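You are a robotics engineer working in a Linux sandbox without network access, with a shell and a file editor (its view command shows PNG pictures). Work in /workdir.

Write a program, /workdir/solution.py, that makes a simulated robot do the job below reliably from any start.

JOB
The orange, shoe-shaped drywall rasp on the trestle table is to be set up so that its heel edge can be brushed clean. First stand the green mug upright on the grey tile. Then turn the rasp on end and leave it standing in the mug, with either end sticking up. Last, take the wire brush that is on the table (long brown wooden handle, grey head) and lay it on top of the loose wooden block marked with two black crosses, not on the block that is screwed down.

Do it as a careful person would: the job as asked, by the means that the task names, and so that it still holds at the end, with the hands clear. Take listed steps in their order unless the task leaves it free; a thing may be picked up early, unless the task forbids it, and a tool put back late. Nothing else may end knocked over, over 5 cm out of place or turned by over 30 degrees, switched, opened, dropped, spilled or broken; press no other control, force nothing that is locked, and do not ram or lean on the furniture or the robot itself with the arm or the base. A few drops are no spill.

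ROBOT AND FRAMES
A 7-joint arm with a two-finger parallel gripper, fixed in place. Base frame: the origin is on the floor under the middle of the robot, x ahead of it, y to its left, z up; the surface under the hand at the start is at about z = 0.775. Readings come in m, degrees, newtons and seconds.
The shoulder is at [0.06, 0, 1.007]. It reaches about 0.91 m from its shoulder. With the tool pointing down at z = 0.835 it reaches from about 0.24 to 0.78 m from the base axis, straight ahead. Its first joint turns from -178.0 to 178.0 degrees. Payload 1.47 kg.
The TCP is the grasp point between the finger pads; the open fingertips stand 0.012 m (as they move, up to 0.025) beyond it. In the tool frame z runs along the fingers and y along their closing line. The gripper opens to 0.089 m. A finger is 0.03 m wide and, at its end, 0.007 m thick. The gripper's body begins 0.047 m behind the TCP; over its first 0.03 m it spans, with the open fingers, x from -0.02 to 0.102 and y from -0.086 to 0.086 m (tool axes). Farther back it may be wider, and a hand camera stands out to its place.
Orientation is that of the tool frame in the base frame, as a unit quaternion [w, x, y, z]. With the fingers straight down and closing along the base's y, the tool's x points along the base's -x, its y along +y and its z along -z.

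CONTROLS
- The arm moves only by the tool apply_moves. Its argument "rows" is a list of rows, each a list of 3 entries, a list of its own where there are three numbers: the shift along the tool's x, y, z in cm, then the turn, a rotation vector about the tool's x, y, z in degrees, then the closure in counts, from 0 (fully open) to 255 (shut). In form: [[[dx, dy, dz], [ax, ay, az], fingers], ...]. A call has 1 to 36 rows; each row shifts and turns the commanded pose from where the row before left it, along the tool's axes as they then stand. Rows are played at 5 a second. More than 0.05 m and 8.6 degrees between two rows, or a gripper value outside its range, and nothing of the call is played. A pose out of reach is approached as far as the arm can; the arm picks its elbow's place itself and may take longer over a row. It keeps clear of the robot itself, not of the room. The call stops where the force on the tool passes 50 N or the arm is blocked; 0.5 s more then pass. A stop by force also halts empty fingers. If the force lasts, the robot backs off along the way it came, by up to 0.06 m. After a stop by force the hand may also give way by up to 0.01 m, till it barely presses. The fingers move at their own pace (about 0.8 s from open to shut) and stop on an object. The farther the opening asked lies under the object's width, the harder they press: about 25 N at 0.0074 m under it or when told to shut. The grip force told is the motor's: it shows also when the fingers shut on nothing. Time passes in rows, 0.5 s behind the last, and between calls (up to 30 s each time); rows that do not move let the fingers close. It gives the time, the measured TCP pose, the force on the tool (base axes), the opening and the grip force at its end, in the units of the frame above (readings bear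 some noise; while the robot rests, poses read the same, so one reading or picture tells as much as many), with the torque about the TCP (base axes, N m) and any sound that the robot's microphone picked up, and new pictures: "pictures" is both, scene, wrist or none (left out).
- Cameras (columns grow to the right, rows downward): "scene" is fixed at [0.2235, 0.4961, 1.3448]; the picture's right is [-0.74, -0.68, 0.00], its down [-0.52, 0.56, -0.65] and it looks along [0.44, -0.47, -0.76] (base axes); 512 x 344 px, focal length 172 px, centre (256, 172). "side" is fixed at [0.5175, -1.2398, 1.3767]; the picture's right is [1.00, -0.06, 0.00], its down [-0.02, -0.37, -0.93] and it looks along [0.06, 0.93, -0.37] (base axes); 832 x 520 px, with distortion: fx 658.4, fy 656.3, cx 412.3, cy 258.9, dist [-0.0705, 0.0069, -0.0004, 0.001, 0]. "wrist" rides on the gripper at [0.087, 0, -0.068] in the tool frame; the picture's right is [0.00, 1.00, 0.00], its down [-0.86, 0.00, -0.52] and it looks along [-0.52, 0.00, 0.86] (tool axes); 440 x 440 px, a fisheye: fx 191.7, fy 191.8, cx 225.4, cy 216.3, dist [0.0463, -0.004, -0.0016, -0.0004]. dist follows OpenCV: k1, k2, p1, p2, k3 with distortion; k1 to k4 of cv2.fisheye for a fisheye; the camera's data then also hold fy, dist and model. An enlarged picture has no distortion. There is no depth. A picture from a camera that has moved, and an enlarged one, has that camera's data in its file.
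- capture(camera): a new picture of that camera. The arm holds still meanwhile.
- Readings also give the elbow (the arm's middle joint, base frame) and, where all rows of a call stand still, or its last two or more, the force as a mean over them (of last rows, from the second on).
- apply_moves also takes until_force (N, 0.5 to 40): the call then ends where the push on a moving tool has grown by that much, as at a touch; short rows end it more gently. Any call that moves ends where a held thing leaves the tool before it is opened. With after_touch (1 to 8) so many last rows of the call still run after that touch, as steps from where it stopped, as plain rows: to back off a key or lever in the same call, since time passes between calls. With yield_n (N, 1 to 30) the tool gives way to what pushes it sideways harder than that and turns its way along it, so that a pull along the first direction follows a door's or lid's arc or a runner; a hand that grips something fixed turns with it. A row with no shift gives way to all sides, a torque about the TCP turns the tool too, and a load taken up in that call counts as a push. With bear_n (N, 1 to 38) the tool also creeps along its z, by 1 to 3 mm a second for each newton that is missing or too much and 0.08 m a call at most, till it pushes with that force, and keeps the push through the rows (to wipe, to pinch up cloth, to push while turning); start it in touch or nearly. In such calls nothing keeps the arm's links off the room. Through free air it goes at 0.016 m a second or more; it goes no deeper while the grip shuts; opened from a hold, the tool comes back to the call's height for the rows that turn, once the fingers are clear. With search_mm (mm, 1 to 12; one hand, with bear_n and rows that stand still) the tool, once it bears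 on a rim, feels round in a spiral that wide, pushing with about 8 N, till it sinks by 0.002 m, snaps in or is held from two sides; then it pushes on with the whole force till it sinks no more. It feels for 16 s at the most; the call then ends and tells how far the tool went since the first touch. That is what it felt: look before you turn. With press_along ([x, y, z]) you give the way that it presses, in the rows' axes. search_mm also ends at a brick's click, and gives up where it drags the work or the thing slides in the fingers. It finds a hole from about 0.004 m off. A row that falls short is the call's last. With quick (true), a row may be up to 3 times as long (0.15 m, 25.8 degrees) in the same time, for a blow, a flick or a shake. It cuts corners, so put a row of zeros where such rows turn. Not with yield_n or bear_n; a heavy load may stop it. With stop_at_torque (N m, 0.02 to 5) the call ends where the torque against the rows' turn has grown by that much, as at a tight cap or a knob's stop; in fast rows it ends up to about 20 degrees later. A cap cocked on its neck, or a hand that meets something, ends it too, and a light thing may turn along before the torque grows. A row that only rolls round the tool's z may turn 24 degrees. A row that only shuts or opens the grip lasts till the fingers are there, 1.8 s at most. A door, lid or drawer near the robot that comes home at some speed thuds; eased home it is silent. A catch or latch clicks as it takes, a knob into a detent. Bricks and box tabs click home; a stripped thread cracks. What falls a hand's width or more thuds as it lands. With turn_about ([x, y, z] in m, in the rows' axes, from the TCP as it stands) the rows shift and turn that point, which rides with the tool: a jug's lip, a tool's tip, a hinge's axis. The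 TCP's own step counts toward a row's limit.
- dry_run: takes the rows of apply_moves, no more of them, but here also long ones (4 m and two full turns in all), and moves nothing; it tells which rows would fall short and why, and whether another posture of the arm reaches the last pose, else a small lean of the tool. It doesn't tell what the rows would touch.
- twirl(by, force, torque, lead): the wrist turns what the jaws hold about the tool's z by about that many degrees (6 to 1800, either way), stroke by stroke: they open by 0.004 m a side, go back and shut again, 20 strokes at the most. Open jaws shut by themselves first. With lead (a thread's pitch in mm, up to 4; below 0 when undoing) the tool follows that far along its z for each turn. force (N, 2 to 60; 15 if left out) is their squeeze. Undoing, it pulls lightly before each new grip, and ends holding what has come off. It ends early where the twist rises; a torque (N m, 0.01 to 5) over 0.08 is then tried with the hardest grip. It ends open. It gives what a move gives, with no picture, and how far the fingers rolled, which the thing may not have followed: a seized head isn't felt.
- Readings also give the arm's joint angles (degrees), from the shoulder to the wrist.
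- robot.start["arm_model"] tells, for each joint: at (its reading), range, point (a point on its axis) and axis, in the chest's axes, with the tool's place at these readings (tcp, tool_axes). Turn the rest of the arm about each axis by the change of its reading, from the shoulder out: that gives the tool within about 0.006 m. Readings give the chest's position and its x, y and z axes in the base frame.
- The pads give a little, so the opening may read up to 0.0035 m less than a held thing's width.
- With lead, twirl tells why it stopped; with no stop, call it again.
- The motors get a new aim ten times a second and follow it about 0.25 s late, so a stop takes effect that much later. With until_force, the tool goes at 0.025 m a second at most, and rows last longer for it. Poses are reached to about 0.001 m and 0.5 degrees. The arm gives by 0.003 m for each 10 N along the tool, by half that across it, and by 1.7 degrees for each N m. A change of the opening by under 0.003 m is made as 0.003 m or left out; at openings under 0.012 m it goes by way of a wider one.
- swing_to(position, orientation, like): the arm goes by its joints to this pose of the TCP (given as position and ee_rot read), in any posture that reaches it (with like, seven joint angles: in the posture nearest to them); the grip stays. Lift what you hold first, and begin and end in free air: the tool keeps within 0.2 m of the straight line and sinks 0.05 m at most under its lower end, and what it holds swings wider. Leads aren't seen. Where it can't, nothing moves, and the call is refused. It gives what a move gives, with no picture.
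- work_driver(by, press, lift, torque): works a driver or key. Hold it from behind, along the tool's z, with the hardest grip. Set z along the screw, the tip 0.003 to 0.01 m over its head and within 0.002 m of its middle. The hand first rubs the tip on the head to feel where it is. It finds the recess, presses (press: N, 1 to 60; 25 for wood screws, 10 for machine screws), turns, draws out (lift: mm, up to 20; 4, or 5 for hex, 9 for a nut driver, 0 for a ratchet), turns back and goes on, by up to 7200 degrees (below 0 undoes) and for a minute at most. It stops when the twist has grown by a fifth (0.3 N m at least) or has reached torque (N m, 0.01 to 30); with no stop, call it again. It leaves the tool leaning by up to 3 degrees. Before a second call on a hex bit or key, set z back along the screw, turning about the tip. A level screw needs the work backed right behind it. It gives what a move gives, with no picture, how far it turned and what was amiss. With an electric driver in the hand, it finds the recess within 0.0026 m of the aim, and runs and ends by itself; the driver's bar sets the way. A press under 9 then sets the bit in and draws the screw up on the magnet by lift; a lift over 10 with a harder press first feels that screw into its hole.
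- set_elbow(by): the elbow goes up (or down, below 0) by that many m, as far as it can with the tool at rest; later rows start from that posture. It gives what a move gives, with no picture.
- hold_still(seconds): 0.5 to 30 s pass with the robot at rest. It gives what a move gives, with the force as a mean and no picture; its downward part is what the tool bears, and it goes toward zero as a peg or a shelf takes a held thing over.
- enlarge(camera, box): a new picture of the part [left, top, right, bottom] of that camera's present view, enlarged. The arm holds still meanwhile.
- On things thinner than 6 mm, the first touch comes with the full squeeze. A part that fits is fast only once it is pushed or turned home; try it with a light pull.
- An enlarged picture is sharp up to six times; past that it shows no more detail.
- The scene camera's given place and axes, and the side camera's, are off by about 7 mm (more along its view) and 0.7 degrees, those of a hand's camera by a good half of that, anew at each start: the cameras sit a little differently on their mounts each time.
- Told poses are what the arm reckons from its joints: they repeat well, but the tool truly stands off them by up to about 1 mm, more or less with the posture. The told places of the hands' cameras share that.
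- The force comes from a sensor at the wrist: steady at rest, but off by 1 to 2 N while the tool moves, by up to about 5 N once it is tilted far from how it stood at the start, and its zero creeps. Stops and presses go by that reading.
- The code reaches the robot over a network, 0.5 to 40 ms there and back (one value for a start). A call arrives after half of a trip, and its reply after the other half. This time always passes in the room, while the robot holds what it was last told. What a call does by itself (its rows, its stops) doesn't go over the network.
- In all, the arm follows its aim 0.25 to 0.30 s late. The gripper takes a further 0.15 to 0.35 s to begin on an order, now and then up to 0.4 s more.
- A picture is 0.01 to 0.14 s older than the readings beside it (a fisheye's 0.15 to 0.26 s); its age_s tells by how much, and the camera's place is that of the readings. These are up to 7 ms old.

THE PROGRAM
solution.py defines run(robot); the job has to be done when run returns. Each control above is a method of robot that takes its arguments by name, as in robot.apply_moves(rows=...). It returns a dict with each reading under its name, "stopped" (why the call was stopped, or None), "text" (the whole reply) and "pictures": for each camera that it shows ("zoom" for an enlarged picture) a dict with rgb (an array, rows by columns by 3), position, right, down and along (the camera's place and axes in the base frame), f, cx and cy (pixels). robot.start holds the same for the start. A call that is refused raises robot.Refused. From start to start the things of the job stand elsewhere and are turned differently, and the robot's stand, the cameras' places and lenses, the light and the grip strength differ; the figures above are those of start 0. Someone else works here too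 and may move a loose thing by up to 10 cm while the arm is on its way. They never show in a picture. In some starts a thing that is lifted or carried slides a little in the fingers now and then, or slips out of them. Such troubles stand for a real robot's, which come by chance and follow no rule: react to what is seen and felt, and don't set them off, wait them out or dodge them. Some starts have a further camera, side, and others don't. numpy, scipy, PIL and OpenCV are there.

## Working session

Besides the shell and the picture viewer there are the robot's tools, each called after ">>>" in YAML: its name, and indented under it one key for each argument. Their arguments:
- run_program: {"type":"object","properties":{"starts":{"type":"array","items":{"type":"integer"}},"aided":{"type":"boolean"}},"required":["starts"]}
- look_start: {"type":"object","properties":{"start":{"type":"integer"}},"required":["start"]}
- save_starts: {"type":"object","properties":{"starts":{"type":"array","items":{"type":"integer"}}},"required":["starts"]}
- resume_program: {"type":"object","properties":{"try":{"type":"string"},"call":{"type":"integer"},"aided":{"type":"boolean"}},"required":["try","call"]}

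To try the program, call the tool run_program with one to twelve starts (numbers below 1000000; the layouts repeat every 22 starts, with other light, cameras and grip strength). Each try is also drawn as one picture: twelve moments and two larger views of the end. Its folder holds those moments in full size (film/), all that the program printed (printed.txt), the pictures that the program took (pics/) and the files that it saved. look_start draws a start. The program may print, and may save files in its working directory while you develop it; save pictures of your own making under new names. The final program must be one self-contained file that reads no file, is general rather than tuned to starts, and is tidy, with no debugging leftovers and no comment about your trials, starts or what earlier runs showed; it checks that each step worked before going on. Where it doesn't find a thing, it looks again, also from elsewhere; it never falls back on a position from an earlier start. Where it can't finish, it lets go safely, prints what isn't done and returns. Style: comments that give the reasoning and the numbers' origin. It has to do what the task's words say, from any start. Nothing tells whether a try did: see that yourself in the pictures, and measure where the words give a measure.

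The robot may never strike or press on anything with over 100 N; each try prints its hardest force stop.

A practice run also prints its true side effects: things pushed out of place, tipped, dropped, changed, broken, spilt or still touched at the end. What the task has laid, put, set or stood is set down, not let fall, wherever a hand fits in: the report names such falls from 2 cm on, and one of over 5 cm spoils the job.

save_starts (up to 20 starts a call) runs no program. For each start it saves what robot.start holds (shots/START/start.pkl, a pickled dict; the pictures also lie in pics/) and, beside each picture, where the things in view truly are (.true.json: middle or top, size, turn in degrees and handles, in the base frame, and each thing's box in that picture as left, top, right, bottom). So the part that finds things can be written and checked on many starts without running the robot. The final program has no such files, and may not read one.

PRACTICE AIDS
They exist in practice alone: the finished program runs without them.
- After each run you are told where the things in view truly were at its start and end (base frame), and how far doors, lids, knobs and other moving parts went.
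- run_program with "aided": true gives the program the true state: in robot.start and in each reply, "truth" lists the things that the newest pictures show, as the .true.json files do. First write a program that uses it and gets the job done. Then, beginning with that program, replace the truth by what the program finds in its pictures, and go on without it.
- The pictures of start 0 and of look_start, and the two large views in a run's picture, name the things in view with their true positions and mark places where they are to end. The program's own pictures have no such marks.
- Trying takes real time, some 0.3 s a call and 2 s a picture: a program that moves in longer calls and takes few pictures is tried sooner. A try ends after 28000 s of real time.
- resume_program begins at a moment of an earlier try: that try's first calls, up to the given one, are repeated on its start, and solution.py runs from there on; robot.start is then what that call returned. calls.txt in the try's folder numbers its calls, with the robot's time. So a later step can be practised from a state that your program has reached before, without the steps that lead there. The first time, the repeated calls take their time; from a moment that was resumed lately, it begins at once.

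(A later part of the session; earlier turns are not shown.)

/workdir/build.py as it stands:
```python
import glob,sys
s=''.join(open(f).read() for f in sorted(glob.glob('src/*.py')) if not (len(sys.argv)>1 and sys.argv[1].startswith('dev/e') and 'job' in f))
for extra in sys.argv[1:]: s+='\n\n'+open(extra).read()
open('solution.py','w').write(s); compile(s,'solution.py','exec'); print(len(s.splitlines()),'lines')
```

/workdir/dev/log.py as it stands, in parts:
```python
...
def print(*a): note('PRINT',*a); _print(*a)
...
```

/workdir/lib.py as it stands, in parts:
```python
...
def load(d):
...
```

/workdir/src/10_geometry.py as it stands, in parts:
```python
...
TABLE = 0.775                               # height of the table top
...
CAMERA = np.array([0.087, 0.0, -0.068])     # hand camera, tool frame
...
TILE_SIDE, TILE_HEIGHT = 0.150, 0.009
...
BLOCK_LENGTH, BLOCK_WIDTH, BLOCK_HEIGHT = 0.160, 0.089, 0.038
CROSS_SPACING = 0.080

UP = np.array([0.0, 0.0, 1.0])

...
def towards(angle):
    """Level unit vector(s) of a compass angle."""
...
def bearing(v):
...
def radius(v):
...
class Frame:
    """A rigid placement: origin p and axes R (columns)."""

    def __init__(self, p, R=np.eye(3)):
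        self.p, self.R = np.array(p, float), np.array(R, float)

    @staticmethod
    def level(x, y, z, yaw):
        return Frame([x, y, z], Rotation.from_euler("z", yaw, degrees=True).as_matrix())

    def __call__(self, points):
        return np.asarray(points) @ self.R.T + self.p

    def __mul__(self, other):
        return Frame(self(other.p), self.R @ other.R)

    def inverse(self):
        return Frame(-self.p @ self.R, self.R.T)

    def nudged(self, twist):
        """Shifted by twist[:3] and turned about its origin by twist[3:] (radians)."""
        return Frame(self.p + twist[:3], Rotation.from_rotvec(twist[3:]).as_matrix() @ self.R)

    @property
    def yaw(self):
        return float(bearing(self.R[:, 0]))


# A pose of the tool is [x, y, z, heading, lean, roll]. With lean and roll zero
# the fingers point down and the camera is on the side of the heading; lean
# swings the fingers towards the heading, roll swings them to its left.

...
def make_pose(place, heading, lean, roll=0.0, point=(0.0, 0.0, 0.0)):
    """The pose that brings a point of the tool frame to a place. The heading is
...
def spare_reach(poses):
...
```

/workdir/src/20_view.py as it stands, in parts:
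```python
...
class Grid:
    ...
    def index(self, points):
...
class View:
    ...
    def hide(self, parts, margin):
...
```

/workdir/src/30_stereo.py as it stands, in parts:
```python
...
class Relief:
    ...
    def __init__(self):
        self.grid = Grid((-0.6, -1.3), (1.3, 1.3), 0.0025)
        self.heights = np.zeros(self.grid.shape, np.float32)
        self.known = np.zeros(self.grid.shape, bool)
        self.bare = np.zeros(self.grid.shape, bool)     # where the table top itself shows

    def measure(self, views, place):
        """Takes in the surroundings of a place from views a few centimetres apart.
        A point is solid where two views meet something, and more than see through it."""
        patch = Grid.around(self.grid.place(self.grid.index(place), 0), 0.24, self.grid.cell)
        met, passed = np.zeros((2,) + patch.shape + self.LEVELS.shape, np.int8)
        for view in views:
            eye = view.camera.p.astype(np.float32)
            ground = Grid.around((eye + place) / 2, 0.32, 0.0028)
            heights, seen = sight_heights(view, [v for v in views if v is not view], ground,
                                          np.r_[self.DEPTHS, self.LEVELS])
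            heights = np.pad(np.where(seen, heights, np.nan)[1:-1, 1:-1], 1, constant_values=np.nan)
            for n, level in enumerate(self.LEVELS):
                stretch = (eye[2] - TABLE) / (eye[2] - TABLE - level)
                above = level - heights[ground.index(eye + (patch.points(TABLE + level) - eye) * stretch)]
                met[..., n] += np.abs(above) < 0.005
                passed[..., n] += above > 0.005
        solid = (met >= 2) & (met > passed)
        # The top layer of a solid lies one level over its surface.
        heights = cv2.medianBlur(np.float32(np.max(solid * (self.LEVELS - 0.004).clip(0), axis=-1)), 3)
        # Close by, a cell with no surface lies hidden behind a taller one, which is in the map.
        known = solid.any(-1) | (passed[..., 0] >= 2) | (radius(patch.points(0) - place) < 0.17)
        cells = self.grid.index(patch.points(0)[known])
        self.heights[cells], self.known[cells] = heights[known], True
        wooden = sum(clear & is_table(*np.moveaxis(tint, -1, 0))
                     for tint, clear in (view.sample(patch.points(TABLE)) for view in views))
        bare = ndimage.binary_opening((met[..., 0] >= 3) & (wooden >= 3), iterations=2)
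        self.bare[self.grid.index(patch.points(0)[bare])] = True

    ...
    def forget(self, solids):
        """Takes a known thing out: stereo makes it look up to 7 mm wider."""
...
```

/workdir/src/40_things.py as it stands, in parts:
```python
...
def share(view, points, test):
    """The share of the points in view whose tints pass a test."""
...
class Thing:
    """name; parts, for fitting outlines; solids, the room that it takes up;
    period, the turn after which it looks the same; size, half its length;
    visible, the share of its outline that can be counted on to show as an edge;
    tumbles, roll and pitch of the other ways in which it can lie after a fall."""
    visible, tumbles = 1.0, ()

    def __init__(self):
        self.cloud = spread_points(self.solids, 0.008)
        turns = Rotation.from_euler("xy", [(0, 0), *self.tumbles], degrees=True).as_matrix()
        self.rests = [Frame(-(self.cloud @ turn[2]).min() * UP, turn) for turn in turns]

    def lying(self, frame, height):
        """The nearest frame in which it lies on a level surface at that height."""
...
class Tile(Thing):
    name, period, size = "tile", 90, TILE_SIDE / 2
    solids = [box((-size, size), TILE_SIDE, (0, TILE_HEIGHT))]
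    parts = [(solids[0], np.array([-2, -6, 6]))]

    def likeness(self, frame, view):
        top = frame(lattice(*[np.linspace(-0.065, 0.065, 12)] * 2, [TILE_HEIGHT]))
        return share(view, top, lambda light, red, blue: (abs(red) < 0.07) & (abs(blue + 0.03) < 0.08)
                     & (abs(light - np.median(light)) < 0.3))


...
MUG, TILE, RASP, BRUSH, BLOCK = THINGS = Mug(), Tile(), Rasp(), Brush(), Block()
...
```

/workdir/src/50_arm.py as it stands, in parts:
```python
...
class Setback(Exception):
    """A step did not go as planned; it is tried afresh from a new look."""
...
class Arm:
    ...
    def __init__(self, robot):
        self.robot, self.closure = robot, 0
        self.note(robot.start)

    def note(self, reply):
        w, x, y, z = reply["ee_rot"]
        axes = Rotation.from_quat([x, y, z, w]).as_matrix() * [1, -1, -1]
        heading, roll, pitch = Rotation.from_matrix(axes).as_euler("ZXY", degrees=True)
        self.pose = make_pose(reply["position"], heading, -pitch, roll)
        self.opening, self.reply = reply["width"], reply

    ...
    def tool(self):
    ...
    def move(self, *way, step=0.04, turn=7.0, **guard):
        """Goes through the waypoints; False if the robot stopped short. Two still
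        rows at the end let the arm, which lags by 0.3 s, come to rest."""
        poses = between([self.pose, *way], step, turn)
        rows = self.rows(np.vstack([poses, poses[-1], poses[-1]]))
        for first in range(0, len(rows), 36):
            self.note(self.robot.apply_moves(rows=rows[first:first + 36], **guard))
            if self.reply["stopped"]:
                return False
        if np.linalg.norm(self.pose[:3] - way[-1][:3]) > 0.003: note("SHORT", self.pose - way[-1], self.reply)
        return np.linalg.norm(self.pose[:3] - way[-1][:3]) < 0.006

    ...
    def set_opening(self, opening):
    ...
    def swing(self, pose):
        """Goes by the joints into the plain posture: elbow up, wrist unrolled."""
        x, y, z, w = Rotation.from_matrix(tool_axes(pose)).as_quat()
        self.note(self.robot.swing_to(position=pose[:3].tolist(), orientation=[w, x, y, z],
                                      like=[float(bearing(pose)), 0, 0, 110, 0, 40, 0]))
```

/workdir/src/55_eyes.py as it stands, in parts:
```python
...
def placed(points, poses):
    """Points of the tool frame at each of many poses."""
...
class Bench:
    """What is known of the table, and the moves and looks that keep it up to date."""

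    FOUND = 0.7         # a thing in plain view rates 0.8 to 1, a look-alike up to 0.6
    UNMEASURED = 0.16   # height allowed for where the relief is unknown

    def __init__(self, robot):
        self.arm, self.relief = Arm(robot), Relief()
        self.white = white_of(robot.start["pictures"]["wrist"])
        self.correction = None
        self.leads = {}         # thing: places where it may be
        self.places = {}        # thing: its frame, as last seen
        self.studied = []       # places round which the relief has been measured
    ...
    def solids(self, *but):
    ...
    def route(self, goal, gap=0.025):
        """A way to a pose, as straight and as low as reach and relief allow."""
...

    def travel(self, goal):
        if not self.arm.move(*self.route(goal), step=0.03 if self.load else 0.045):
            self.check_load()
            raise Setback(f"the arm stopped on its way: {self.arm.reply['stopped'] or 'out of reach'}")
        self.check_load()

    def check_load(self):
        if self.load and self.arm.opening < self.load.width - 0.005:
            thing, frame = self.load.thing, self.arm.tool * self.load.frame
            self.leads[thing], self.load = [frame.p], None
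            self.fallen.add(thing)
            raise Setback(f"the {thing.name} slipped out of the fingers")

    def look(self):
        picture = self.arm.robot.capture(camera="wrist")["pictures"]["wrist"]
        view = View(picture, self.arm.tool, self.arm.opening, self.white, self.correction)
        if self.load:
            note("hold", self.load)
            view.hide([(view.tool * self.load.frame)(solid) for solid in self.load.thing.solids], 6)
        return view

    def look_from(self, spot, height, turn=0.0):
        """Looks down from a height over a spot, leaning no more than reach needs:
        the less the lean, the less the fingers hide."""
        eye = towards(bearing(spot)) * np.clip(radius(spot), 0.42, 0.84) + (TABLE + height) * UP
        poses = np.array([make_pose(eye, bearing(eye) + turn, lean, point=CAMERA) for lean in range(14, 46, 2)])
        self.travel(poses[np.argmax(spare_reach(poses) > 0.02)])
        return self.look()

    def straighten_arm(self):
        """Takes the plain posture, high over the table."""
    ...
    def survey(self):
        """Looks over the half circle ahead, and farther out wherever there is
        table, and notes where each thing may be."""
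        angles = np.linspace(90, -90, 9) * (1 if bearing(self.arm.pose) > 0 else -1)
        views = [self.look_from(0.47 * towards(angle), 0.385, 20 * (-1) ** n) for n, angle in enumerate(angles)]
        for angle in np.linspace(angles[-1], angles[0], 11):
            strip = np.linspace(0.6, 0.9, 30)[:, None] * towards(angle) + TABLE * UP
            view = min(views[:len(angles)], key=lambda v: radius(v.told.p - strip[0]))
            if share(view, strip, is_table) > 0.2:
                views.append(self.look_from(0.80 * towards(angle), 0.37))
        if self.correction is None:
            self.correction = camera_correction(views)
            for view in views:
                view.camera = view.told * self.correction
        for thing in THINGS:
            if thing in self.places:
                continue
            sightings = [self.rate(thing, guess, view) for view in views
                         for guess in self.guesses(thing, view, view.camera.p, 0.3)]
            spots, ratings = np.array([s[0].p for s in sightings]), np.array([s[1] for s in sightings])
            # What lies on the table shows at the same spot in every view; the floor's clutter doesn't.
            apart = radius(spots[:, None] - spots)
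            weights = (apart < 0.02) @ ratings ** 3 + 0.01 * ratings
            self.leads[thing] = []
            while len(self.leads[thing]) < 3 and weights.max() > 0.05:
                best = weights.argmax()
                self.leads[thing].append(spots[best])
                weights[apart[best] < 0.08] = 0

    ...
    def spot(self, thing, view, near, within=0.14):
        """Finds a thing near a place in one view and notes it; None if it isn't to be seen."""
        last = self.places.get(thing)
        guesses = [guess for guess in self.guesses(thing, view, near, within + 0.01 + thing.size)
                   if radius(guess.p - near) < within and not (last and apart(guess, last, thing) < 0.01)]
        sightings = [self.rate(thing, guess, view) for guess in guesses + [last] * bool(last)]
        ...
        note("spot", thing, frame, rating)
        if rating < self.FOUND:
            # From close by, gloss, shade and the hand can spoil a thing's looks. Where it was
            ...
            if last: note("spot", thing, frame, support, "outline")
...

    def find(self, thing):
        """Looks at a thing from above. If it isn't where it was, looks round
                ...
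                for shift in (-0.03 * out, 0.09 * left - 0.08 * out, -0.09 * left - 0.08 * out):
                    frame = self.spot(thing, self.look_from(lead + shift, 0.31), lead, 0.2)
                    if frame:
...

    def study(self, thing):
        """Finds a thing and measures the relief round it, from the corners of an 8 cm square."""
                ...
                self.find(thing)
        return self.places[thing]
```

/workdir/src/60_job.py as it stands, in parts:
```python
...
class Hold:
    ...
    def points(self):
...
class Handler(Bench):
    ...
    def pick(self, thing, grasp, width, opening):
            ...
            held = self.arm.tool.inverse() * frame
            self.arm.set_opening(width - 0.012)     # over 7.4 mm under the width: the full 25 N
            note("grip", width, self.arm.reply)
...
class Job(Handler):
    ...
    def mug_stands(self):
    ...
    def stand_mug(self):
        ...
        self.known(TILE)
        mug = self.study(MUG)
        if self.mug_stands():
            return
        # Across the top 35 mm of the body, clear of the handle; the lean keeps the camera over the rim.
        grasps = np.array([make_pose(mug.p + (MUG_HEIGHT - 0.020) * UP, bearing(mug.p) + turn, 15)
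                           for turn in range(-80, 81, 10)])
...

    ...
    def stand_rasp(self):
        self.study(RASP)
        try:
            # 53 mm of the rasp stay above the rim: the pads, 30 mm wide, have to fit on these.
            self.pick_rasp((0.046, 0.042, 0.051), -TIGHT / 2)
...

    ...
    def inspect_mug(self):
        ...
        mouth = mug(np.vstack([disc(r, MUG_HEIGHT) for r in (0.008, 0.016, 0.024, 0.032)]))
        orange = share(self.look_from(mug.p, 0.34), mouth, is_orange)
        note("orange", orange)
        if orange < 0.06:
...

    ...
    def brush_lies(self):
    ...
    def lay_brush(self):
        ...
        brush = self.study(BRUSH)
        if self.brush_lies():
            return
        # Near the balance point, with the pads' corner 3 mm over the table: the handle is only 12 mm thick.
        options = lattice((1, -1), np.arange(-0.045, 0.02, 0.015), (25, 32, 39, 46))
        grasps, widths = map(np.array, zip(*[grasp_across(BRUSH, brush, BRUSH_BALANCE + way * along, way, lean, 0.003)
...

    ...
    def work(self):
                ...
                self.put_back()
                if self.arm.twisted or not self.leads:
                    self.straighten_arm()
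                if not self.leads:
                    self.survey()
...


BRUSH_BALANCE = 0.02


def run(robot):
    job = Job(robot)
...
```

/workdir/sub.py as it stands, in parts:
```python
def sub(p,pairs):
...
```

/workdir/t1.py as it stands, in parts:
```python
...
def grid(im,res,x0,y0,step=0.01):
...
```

```bash
cd /workdir && cat sub.py && python3 - <<'EOF'
from sub import sub
sub('src/50_arm.py',[
('''        """Goes through the waypoints; False if the robot stopped short. Two still
        rows at the end let the arm, which lags by 0.3 s, come to rest."""''',
'''        """Goes through the waypoints; False if the robot stopped short. Two still rows at
        the end let the arm, which lags by 0.3 s, come to rest. Rows run along the tool's
        axes, which are true to 0.5 degrees: a long move may end 7 mm off."""'''),
('''        if np.linalg.norm(self.pose[:3] - way[-1][:3]) > 0.003: note("SHORT", self.pose - way[-1], self.reply)
        return np.linalg.norm(self.pose[:3] - way[-1][:3]) < 0.006''',
'''        if np.linalg.norm(self.pose[:3] - way[-1][:3]) > 0.007: note("SHORT", self.pose - way[-1], self.reply, self.reply["text"][-330:-130].replace("\\n", "|"))
        return np.linalg.norm(self.pose[:3] - way[-1][:3]) < 0.012'''),
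('''        self.note(self.robot.swing_to(position=pose[:3].tolist(), orientation=[w, x, y, z],
                                      like=[float(bearing(pose)), 0, 0, 110, 0, 40, 0]))''',
'''        try:
            self.update(self.robot.swing_to(position=pose[:3].tolist(), orientation=[w, x, y, z],
                                            like=[float(bearing(pose)), 0, 0, 110, 0, 40, 0]))
        except self.robot.Refused:
            note("SHORT swing refused", pose)
            pass        # nothing has moved; rows can still get there
'''),
])
s=open('src/50_arm.py').read().replace('self.note(','self.update(').replace('def note(self','def update(self')
open('src/50_arm.py','w').write(s.rstrip('\n')+'\n')
sub('src/55_eyes.py',[
(('    def travel(self, goal):','    def look(self):'),
'''    def travel(self, goal):
        """Goes to a pose. If the posture runs into a limit on the way, an empty hand takes the plain one and goes on."""
        way = self.route(goal)
        if self.load: note("carry", self.load.thing, placed(self.load.points(), np.array(way))[..., 2].min(1)[::2] - TABLE)
        arrived = self.arm.move(*way, step=0.03 if self.load else 0.045)
        self.check_load()
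        if not (arrived or self.load or self.arm.reply["stopped"]):
            self.swing_over(goal)
            arrived = self.arm.move(*self.route(goal), step=0.045)
        if not arrived:
            raise Setback(f"the arm stopped on its way: {self.arm.reply['stopped'] or 'out of reach'}")

    def swing_over(self, place, turn=0.0):
        """Swings the empty hand to high over a place. A swing may sink by 5 cm, so the hand rises first."""
        if self.arm.pose[2] < self.eye_pose(place, self.HIGH)[2] - 0.03:
            self.arm.move(*self.route(self.eye_pose(self.arm.tool(CAMERA), self.HIGH)))
        self.arm.swing(self.eye_pose(place, self.HIGH, turn))

    def check_load(self):
        """The opening on a held thing keeps within 1 mm. If it has shrunk, the thing has
        fallen or, where the fingers still press, they have caught it at a narrower place."""
        if self.load and self.arm.opening < self.load.width - 0.0025:
            thing, self.load.width = self.load.thing, self.arm.opening
            self.fallen.add(thing)
            if self.arm.reply["finger_force"] > 5:
                raise Setback(f"the {thing.name} slid in the fingers")
            self.leads[thing], self.load = [self.arm.tool(self.load.frame.p)], None
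            raise Setback(f"the {thing.name} slipped out of the fingers")

'''),
(('    def look_from(self','        if self.correction is None:'),
'''    @staticmethod
    def eye_pose(spot, height, turn=0.0):
        """The pose that has the camera at a height over a spot, leaning no more than
        reach needs: the less the lean, the less the fingers hide."""
        eye = towards(bearing(spot)) * np.clip(radius(spot), 0.42, 0.84) + (TABLE + height) * UP
        poses = np.array([make_pose(eye, bearing(eye) + turn, lean, point=CAMERA) for lean in range(14, 46, 2)])
        return poses[np.argmax(spare_reach(poses) > 0.02)]

    def look_from(self, spot, height, turn=0.0):
        if height == self.HIGH and not self.load:
            self.swing_over(spot, turn)
        self.travel(self.eye_pose(spot, height, turn))
        return self.look()

    def survey(self):
        """Looks over the half circle ahead, and farther out wherever there is
        table, and notes where each thing may be."""
        angles = np.linspace(90, -90, 9) * (1 if bearing(self.arm.pose) > 0 else -1)
        views = [self.look_from(0.47 * towards(angle), self.HIGH, 20 * (-1) ** n) for n, angle in enumerate(angles)]
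        for angle in np.linspace(angles[-1], angles[0], 11):
            strip = np.linspace(0.6, 0.9, 30)[:, None] * towards(angle) + TABLE * UP
            view = min(views[:len(angles)], key=lambda v: radius(v.told.p - strip[0]))
            if share(view, strip, is_table) > 0.2:
                views.append(self.look_from(0.79 * towards(angle), self.HIGH))
'''),
('''    FOUND = 0.7         # a thing in plain view rates 0.8 to 1, a look-alike up to 0.6
''','''    HIGH, NEAR = 0.38, 0.31     # heights of the camera: for the survey, and for a closer look
'''),
('''    UNMEASURED = 0.16   # height''','''    UNMEASURED = 0.16           # height'''),
('if rating < self.FOUND:','if rating < thing.found:'),
('self.look_from(lead + shift, 0.31)','self.look_from(lead + shift, self.NEAR)'),
(('    def study(self, thing):','        return self.places[thing]'),
'''    def measure(self, place):
        """Measures the relief round a place, from the corners of an 8 cm square. Returns the last view."""
        out, left = towards(bearing(place)), towards(bearing(place) + 90)
        middle = out * np.clip(radius(place) - 0.05, 0.46, 0.80)
        views = [self.look_from(middle + 0.04 * (a * out + b * left), self.NEAR)
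                 for a, b in ((1, 1), (-1, 1), (-1, -1), (1, -1))]
        self.relief.measure(views, place)
        self.relief.forget(self.solids())
        self.studied.append(place)
        return views[-1]

    def scout(self, first, second):
        """Measures the relief between two things, so that a load can be carried low."""
        for place in np.linspace(self.places[first].p, self.places[second].p, 7)[[3, 2, 4]]:
            if radius(np.array(self.studied) - place).min() > 0.15:
                self.measure(place)

    def study(self, thing):
        """Finds a thing and measures the relief round it."""
        place = self.find(thing).p
        if all(radius(place - old) > 0.05 for old in self.studied) and not self.spot(thing, self.measure(place), place):
            self.find(thing)
'''),
])
sub('src/40_things.py',[
('''    tumbles, roll and pitch of the other ways in which it can lie after a fall."""
    visible, tumbles = 1.0, ()''','''    found, the least rating that counts: in plain view it rates 0.8 to 1, look-alikes up to 0.6;
    tumbles, roll and pitch of the other ways in which it can lie after a fall."""
    visible, found, tumbles = 1.0, 0.7, ()'''),
('''    name, period, size = "tile", 90, TILE_SIDE / 2
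''','''    name, period, size = "tile", 90, TILE_SIDE / 2
    found = 0.85        # a patch of grey floor can rate 0.8
'''),
])
sub('src/60_job.py',[
('self.arm.set_opening(width - 0.012)     # over 7.4 mm under the width: the full 25 N','self.arm.set_opening(width - 0.014)     # well over 7.4 mm under the width: the full 25 N'),
('''        mug = self.study(MUG)
        if self.mug_stands():
            return
''','''        mug = self.study(MUG)
        if self.mug_stands():
            return
        self.scout(MUG, TILE)
'''),
('''        self.study(RASP)
        try:''','''        self.study(RASP)
        self.scout(RASP, MUG)
        try:'''),
('''        if self.brush_lies():
            return
''','''        if self.brush_lies():
            return
        self.scout(BRUSH, BLOCK)
'''),
('''                if self.arm.twisted or not self.leads:
                    self.straighten_arm()
''','''                if self.arm.twisted:
                    self.swing_over(self.arm.tool(CAMERA))
'''),
('''        orange = share(self.look_from(mug.p, 0.34), mouth, is_orange)
''','''        view = self.look_from(mug.p, 0.34)
        self.spot(TILE, view, self.places[TILE].p)
        orange = share(view, mouth, is_orange)
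'''),
('''

BRUSH_BALANCE = 0.02
''',''),
])
sub('src/10_geometry.py',[('CROSS_SPACING = 0.080\n','CROSS_SPACING = 0.080\nBRUSH_BALANCE = 0.018       # from the middle towards the head: the centroid of handle and head\n')])
EOF
sed -n '/def study/,$p' src/55_eyes.py; tail -22 src/60_job.py; python3 build.py dev/log.py
```

```text
def sub(p,pairs):
    s=open(p).read()
    for a,b in pairs:
        if isinstance(a,tuple):
            i=s.index(a[0]); j=s.index(a[1],i) if a[1] else len(s); s=s[:i]+b+s[j:]
        else:
            assert s.count(a)==1,(p,a,s.count(a)); s=s.replace(a,b)
    open(p,'w').write(s)
    def study(self, thing):
        """Finds a thing and measures the relief round it."""
        place = self.find(thing).p
        if all(radius(place - old) > 0.05 for old in self.studied) and not self.spot(thing, self.measure(place), place):
            self.find(thing)
        return self.places[thing]
                    self.swing_over(self.arm.tool(CAMERA))
                if not self.leads:
                    self.survey()
                if self.left_to_do():
                    self.left_to_do()[0][0]()
                    continue
                self.inspect_mug()
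                if not self.left_to_do():
                    return
            except Setback as setback:
                print(f"Trying again: {setback}.")


def run(robot):
    job = Job(robot)
    try:
        job.work()
    except (Failure, robot.Refused) as reason:
        print(f"Giving up: {reason}.")
    job.put_back()
    for _, words in job.left_to_do():
        print(f"Not done: {words}.")
1467 lines
```

```bash
cd /workdir && python3 - <<'EOF'
from sub import sub
sub('src/30_stereo.py',[
('''        self.known = np.zeros(self.grid.shape, bool)
        self.bare = np.zeros(self.grid.shape, bool)     # where the table top itself shows
''','''        self.ranges = np.full(self.grid.shape, np.inf)  # how far off the middle of its views each cell lay
        self.bare = np.zeros(self.grid.shape, bool)     # where the table top itself shows

    @property
    def known(self):
        return np.isfinite(self.ranges)
'''),
('''        known = solid.any(-1) | (passed[..., 0] >= 2) | (radius(patch.points(0) - place) < 0.17)
        cells = self.grid.index(patch.points(0)[known])
        self.heights[cells], self.known[cells] = heights[known], True
''','''        ranges = radius(patch.points(0) - place)
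        better = solid.any(-1) | (passed[..., 0] >= 2) | (ranges < 0.17)
        better &= ranges < np.maximum(self.ranges[self.grid.index(patch.points(0))], 0.12)
        cells = self.grid.index(patch.points(0)[better])
        self.heights[cells], self.ranges[cells] = heights[better], ranges[better]
''')])
EOF
python3 build.py dev/log.py; cat > summ.py <<'EOF'
import sys,glob,re
for d in sorted(glob.glob(f'runs/{sys.argv[1]}_start*'),key=lambda s:int(s.split('start')[1])):
    L=open(d+'/notes.txt').read().splitlines(); n=open(d+'/calls.txt').read().splitlines()[-1]
    print('==',d,n)
    for l in L:
        if re.search(sys.argv[2] if len(sys.argv)>2 else r'PRINT|SHORT|Error|File ',l): print('   ',l[:260])
EOF
```

```text
1473 lines
```

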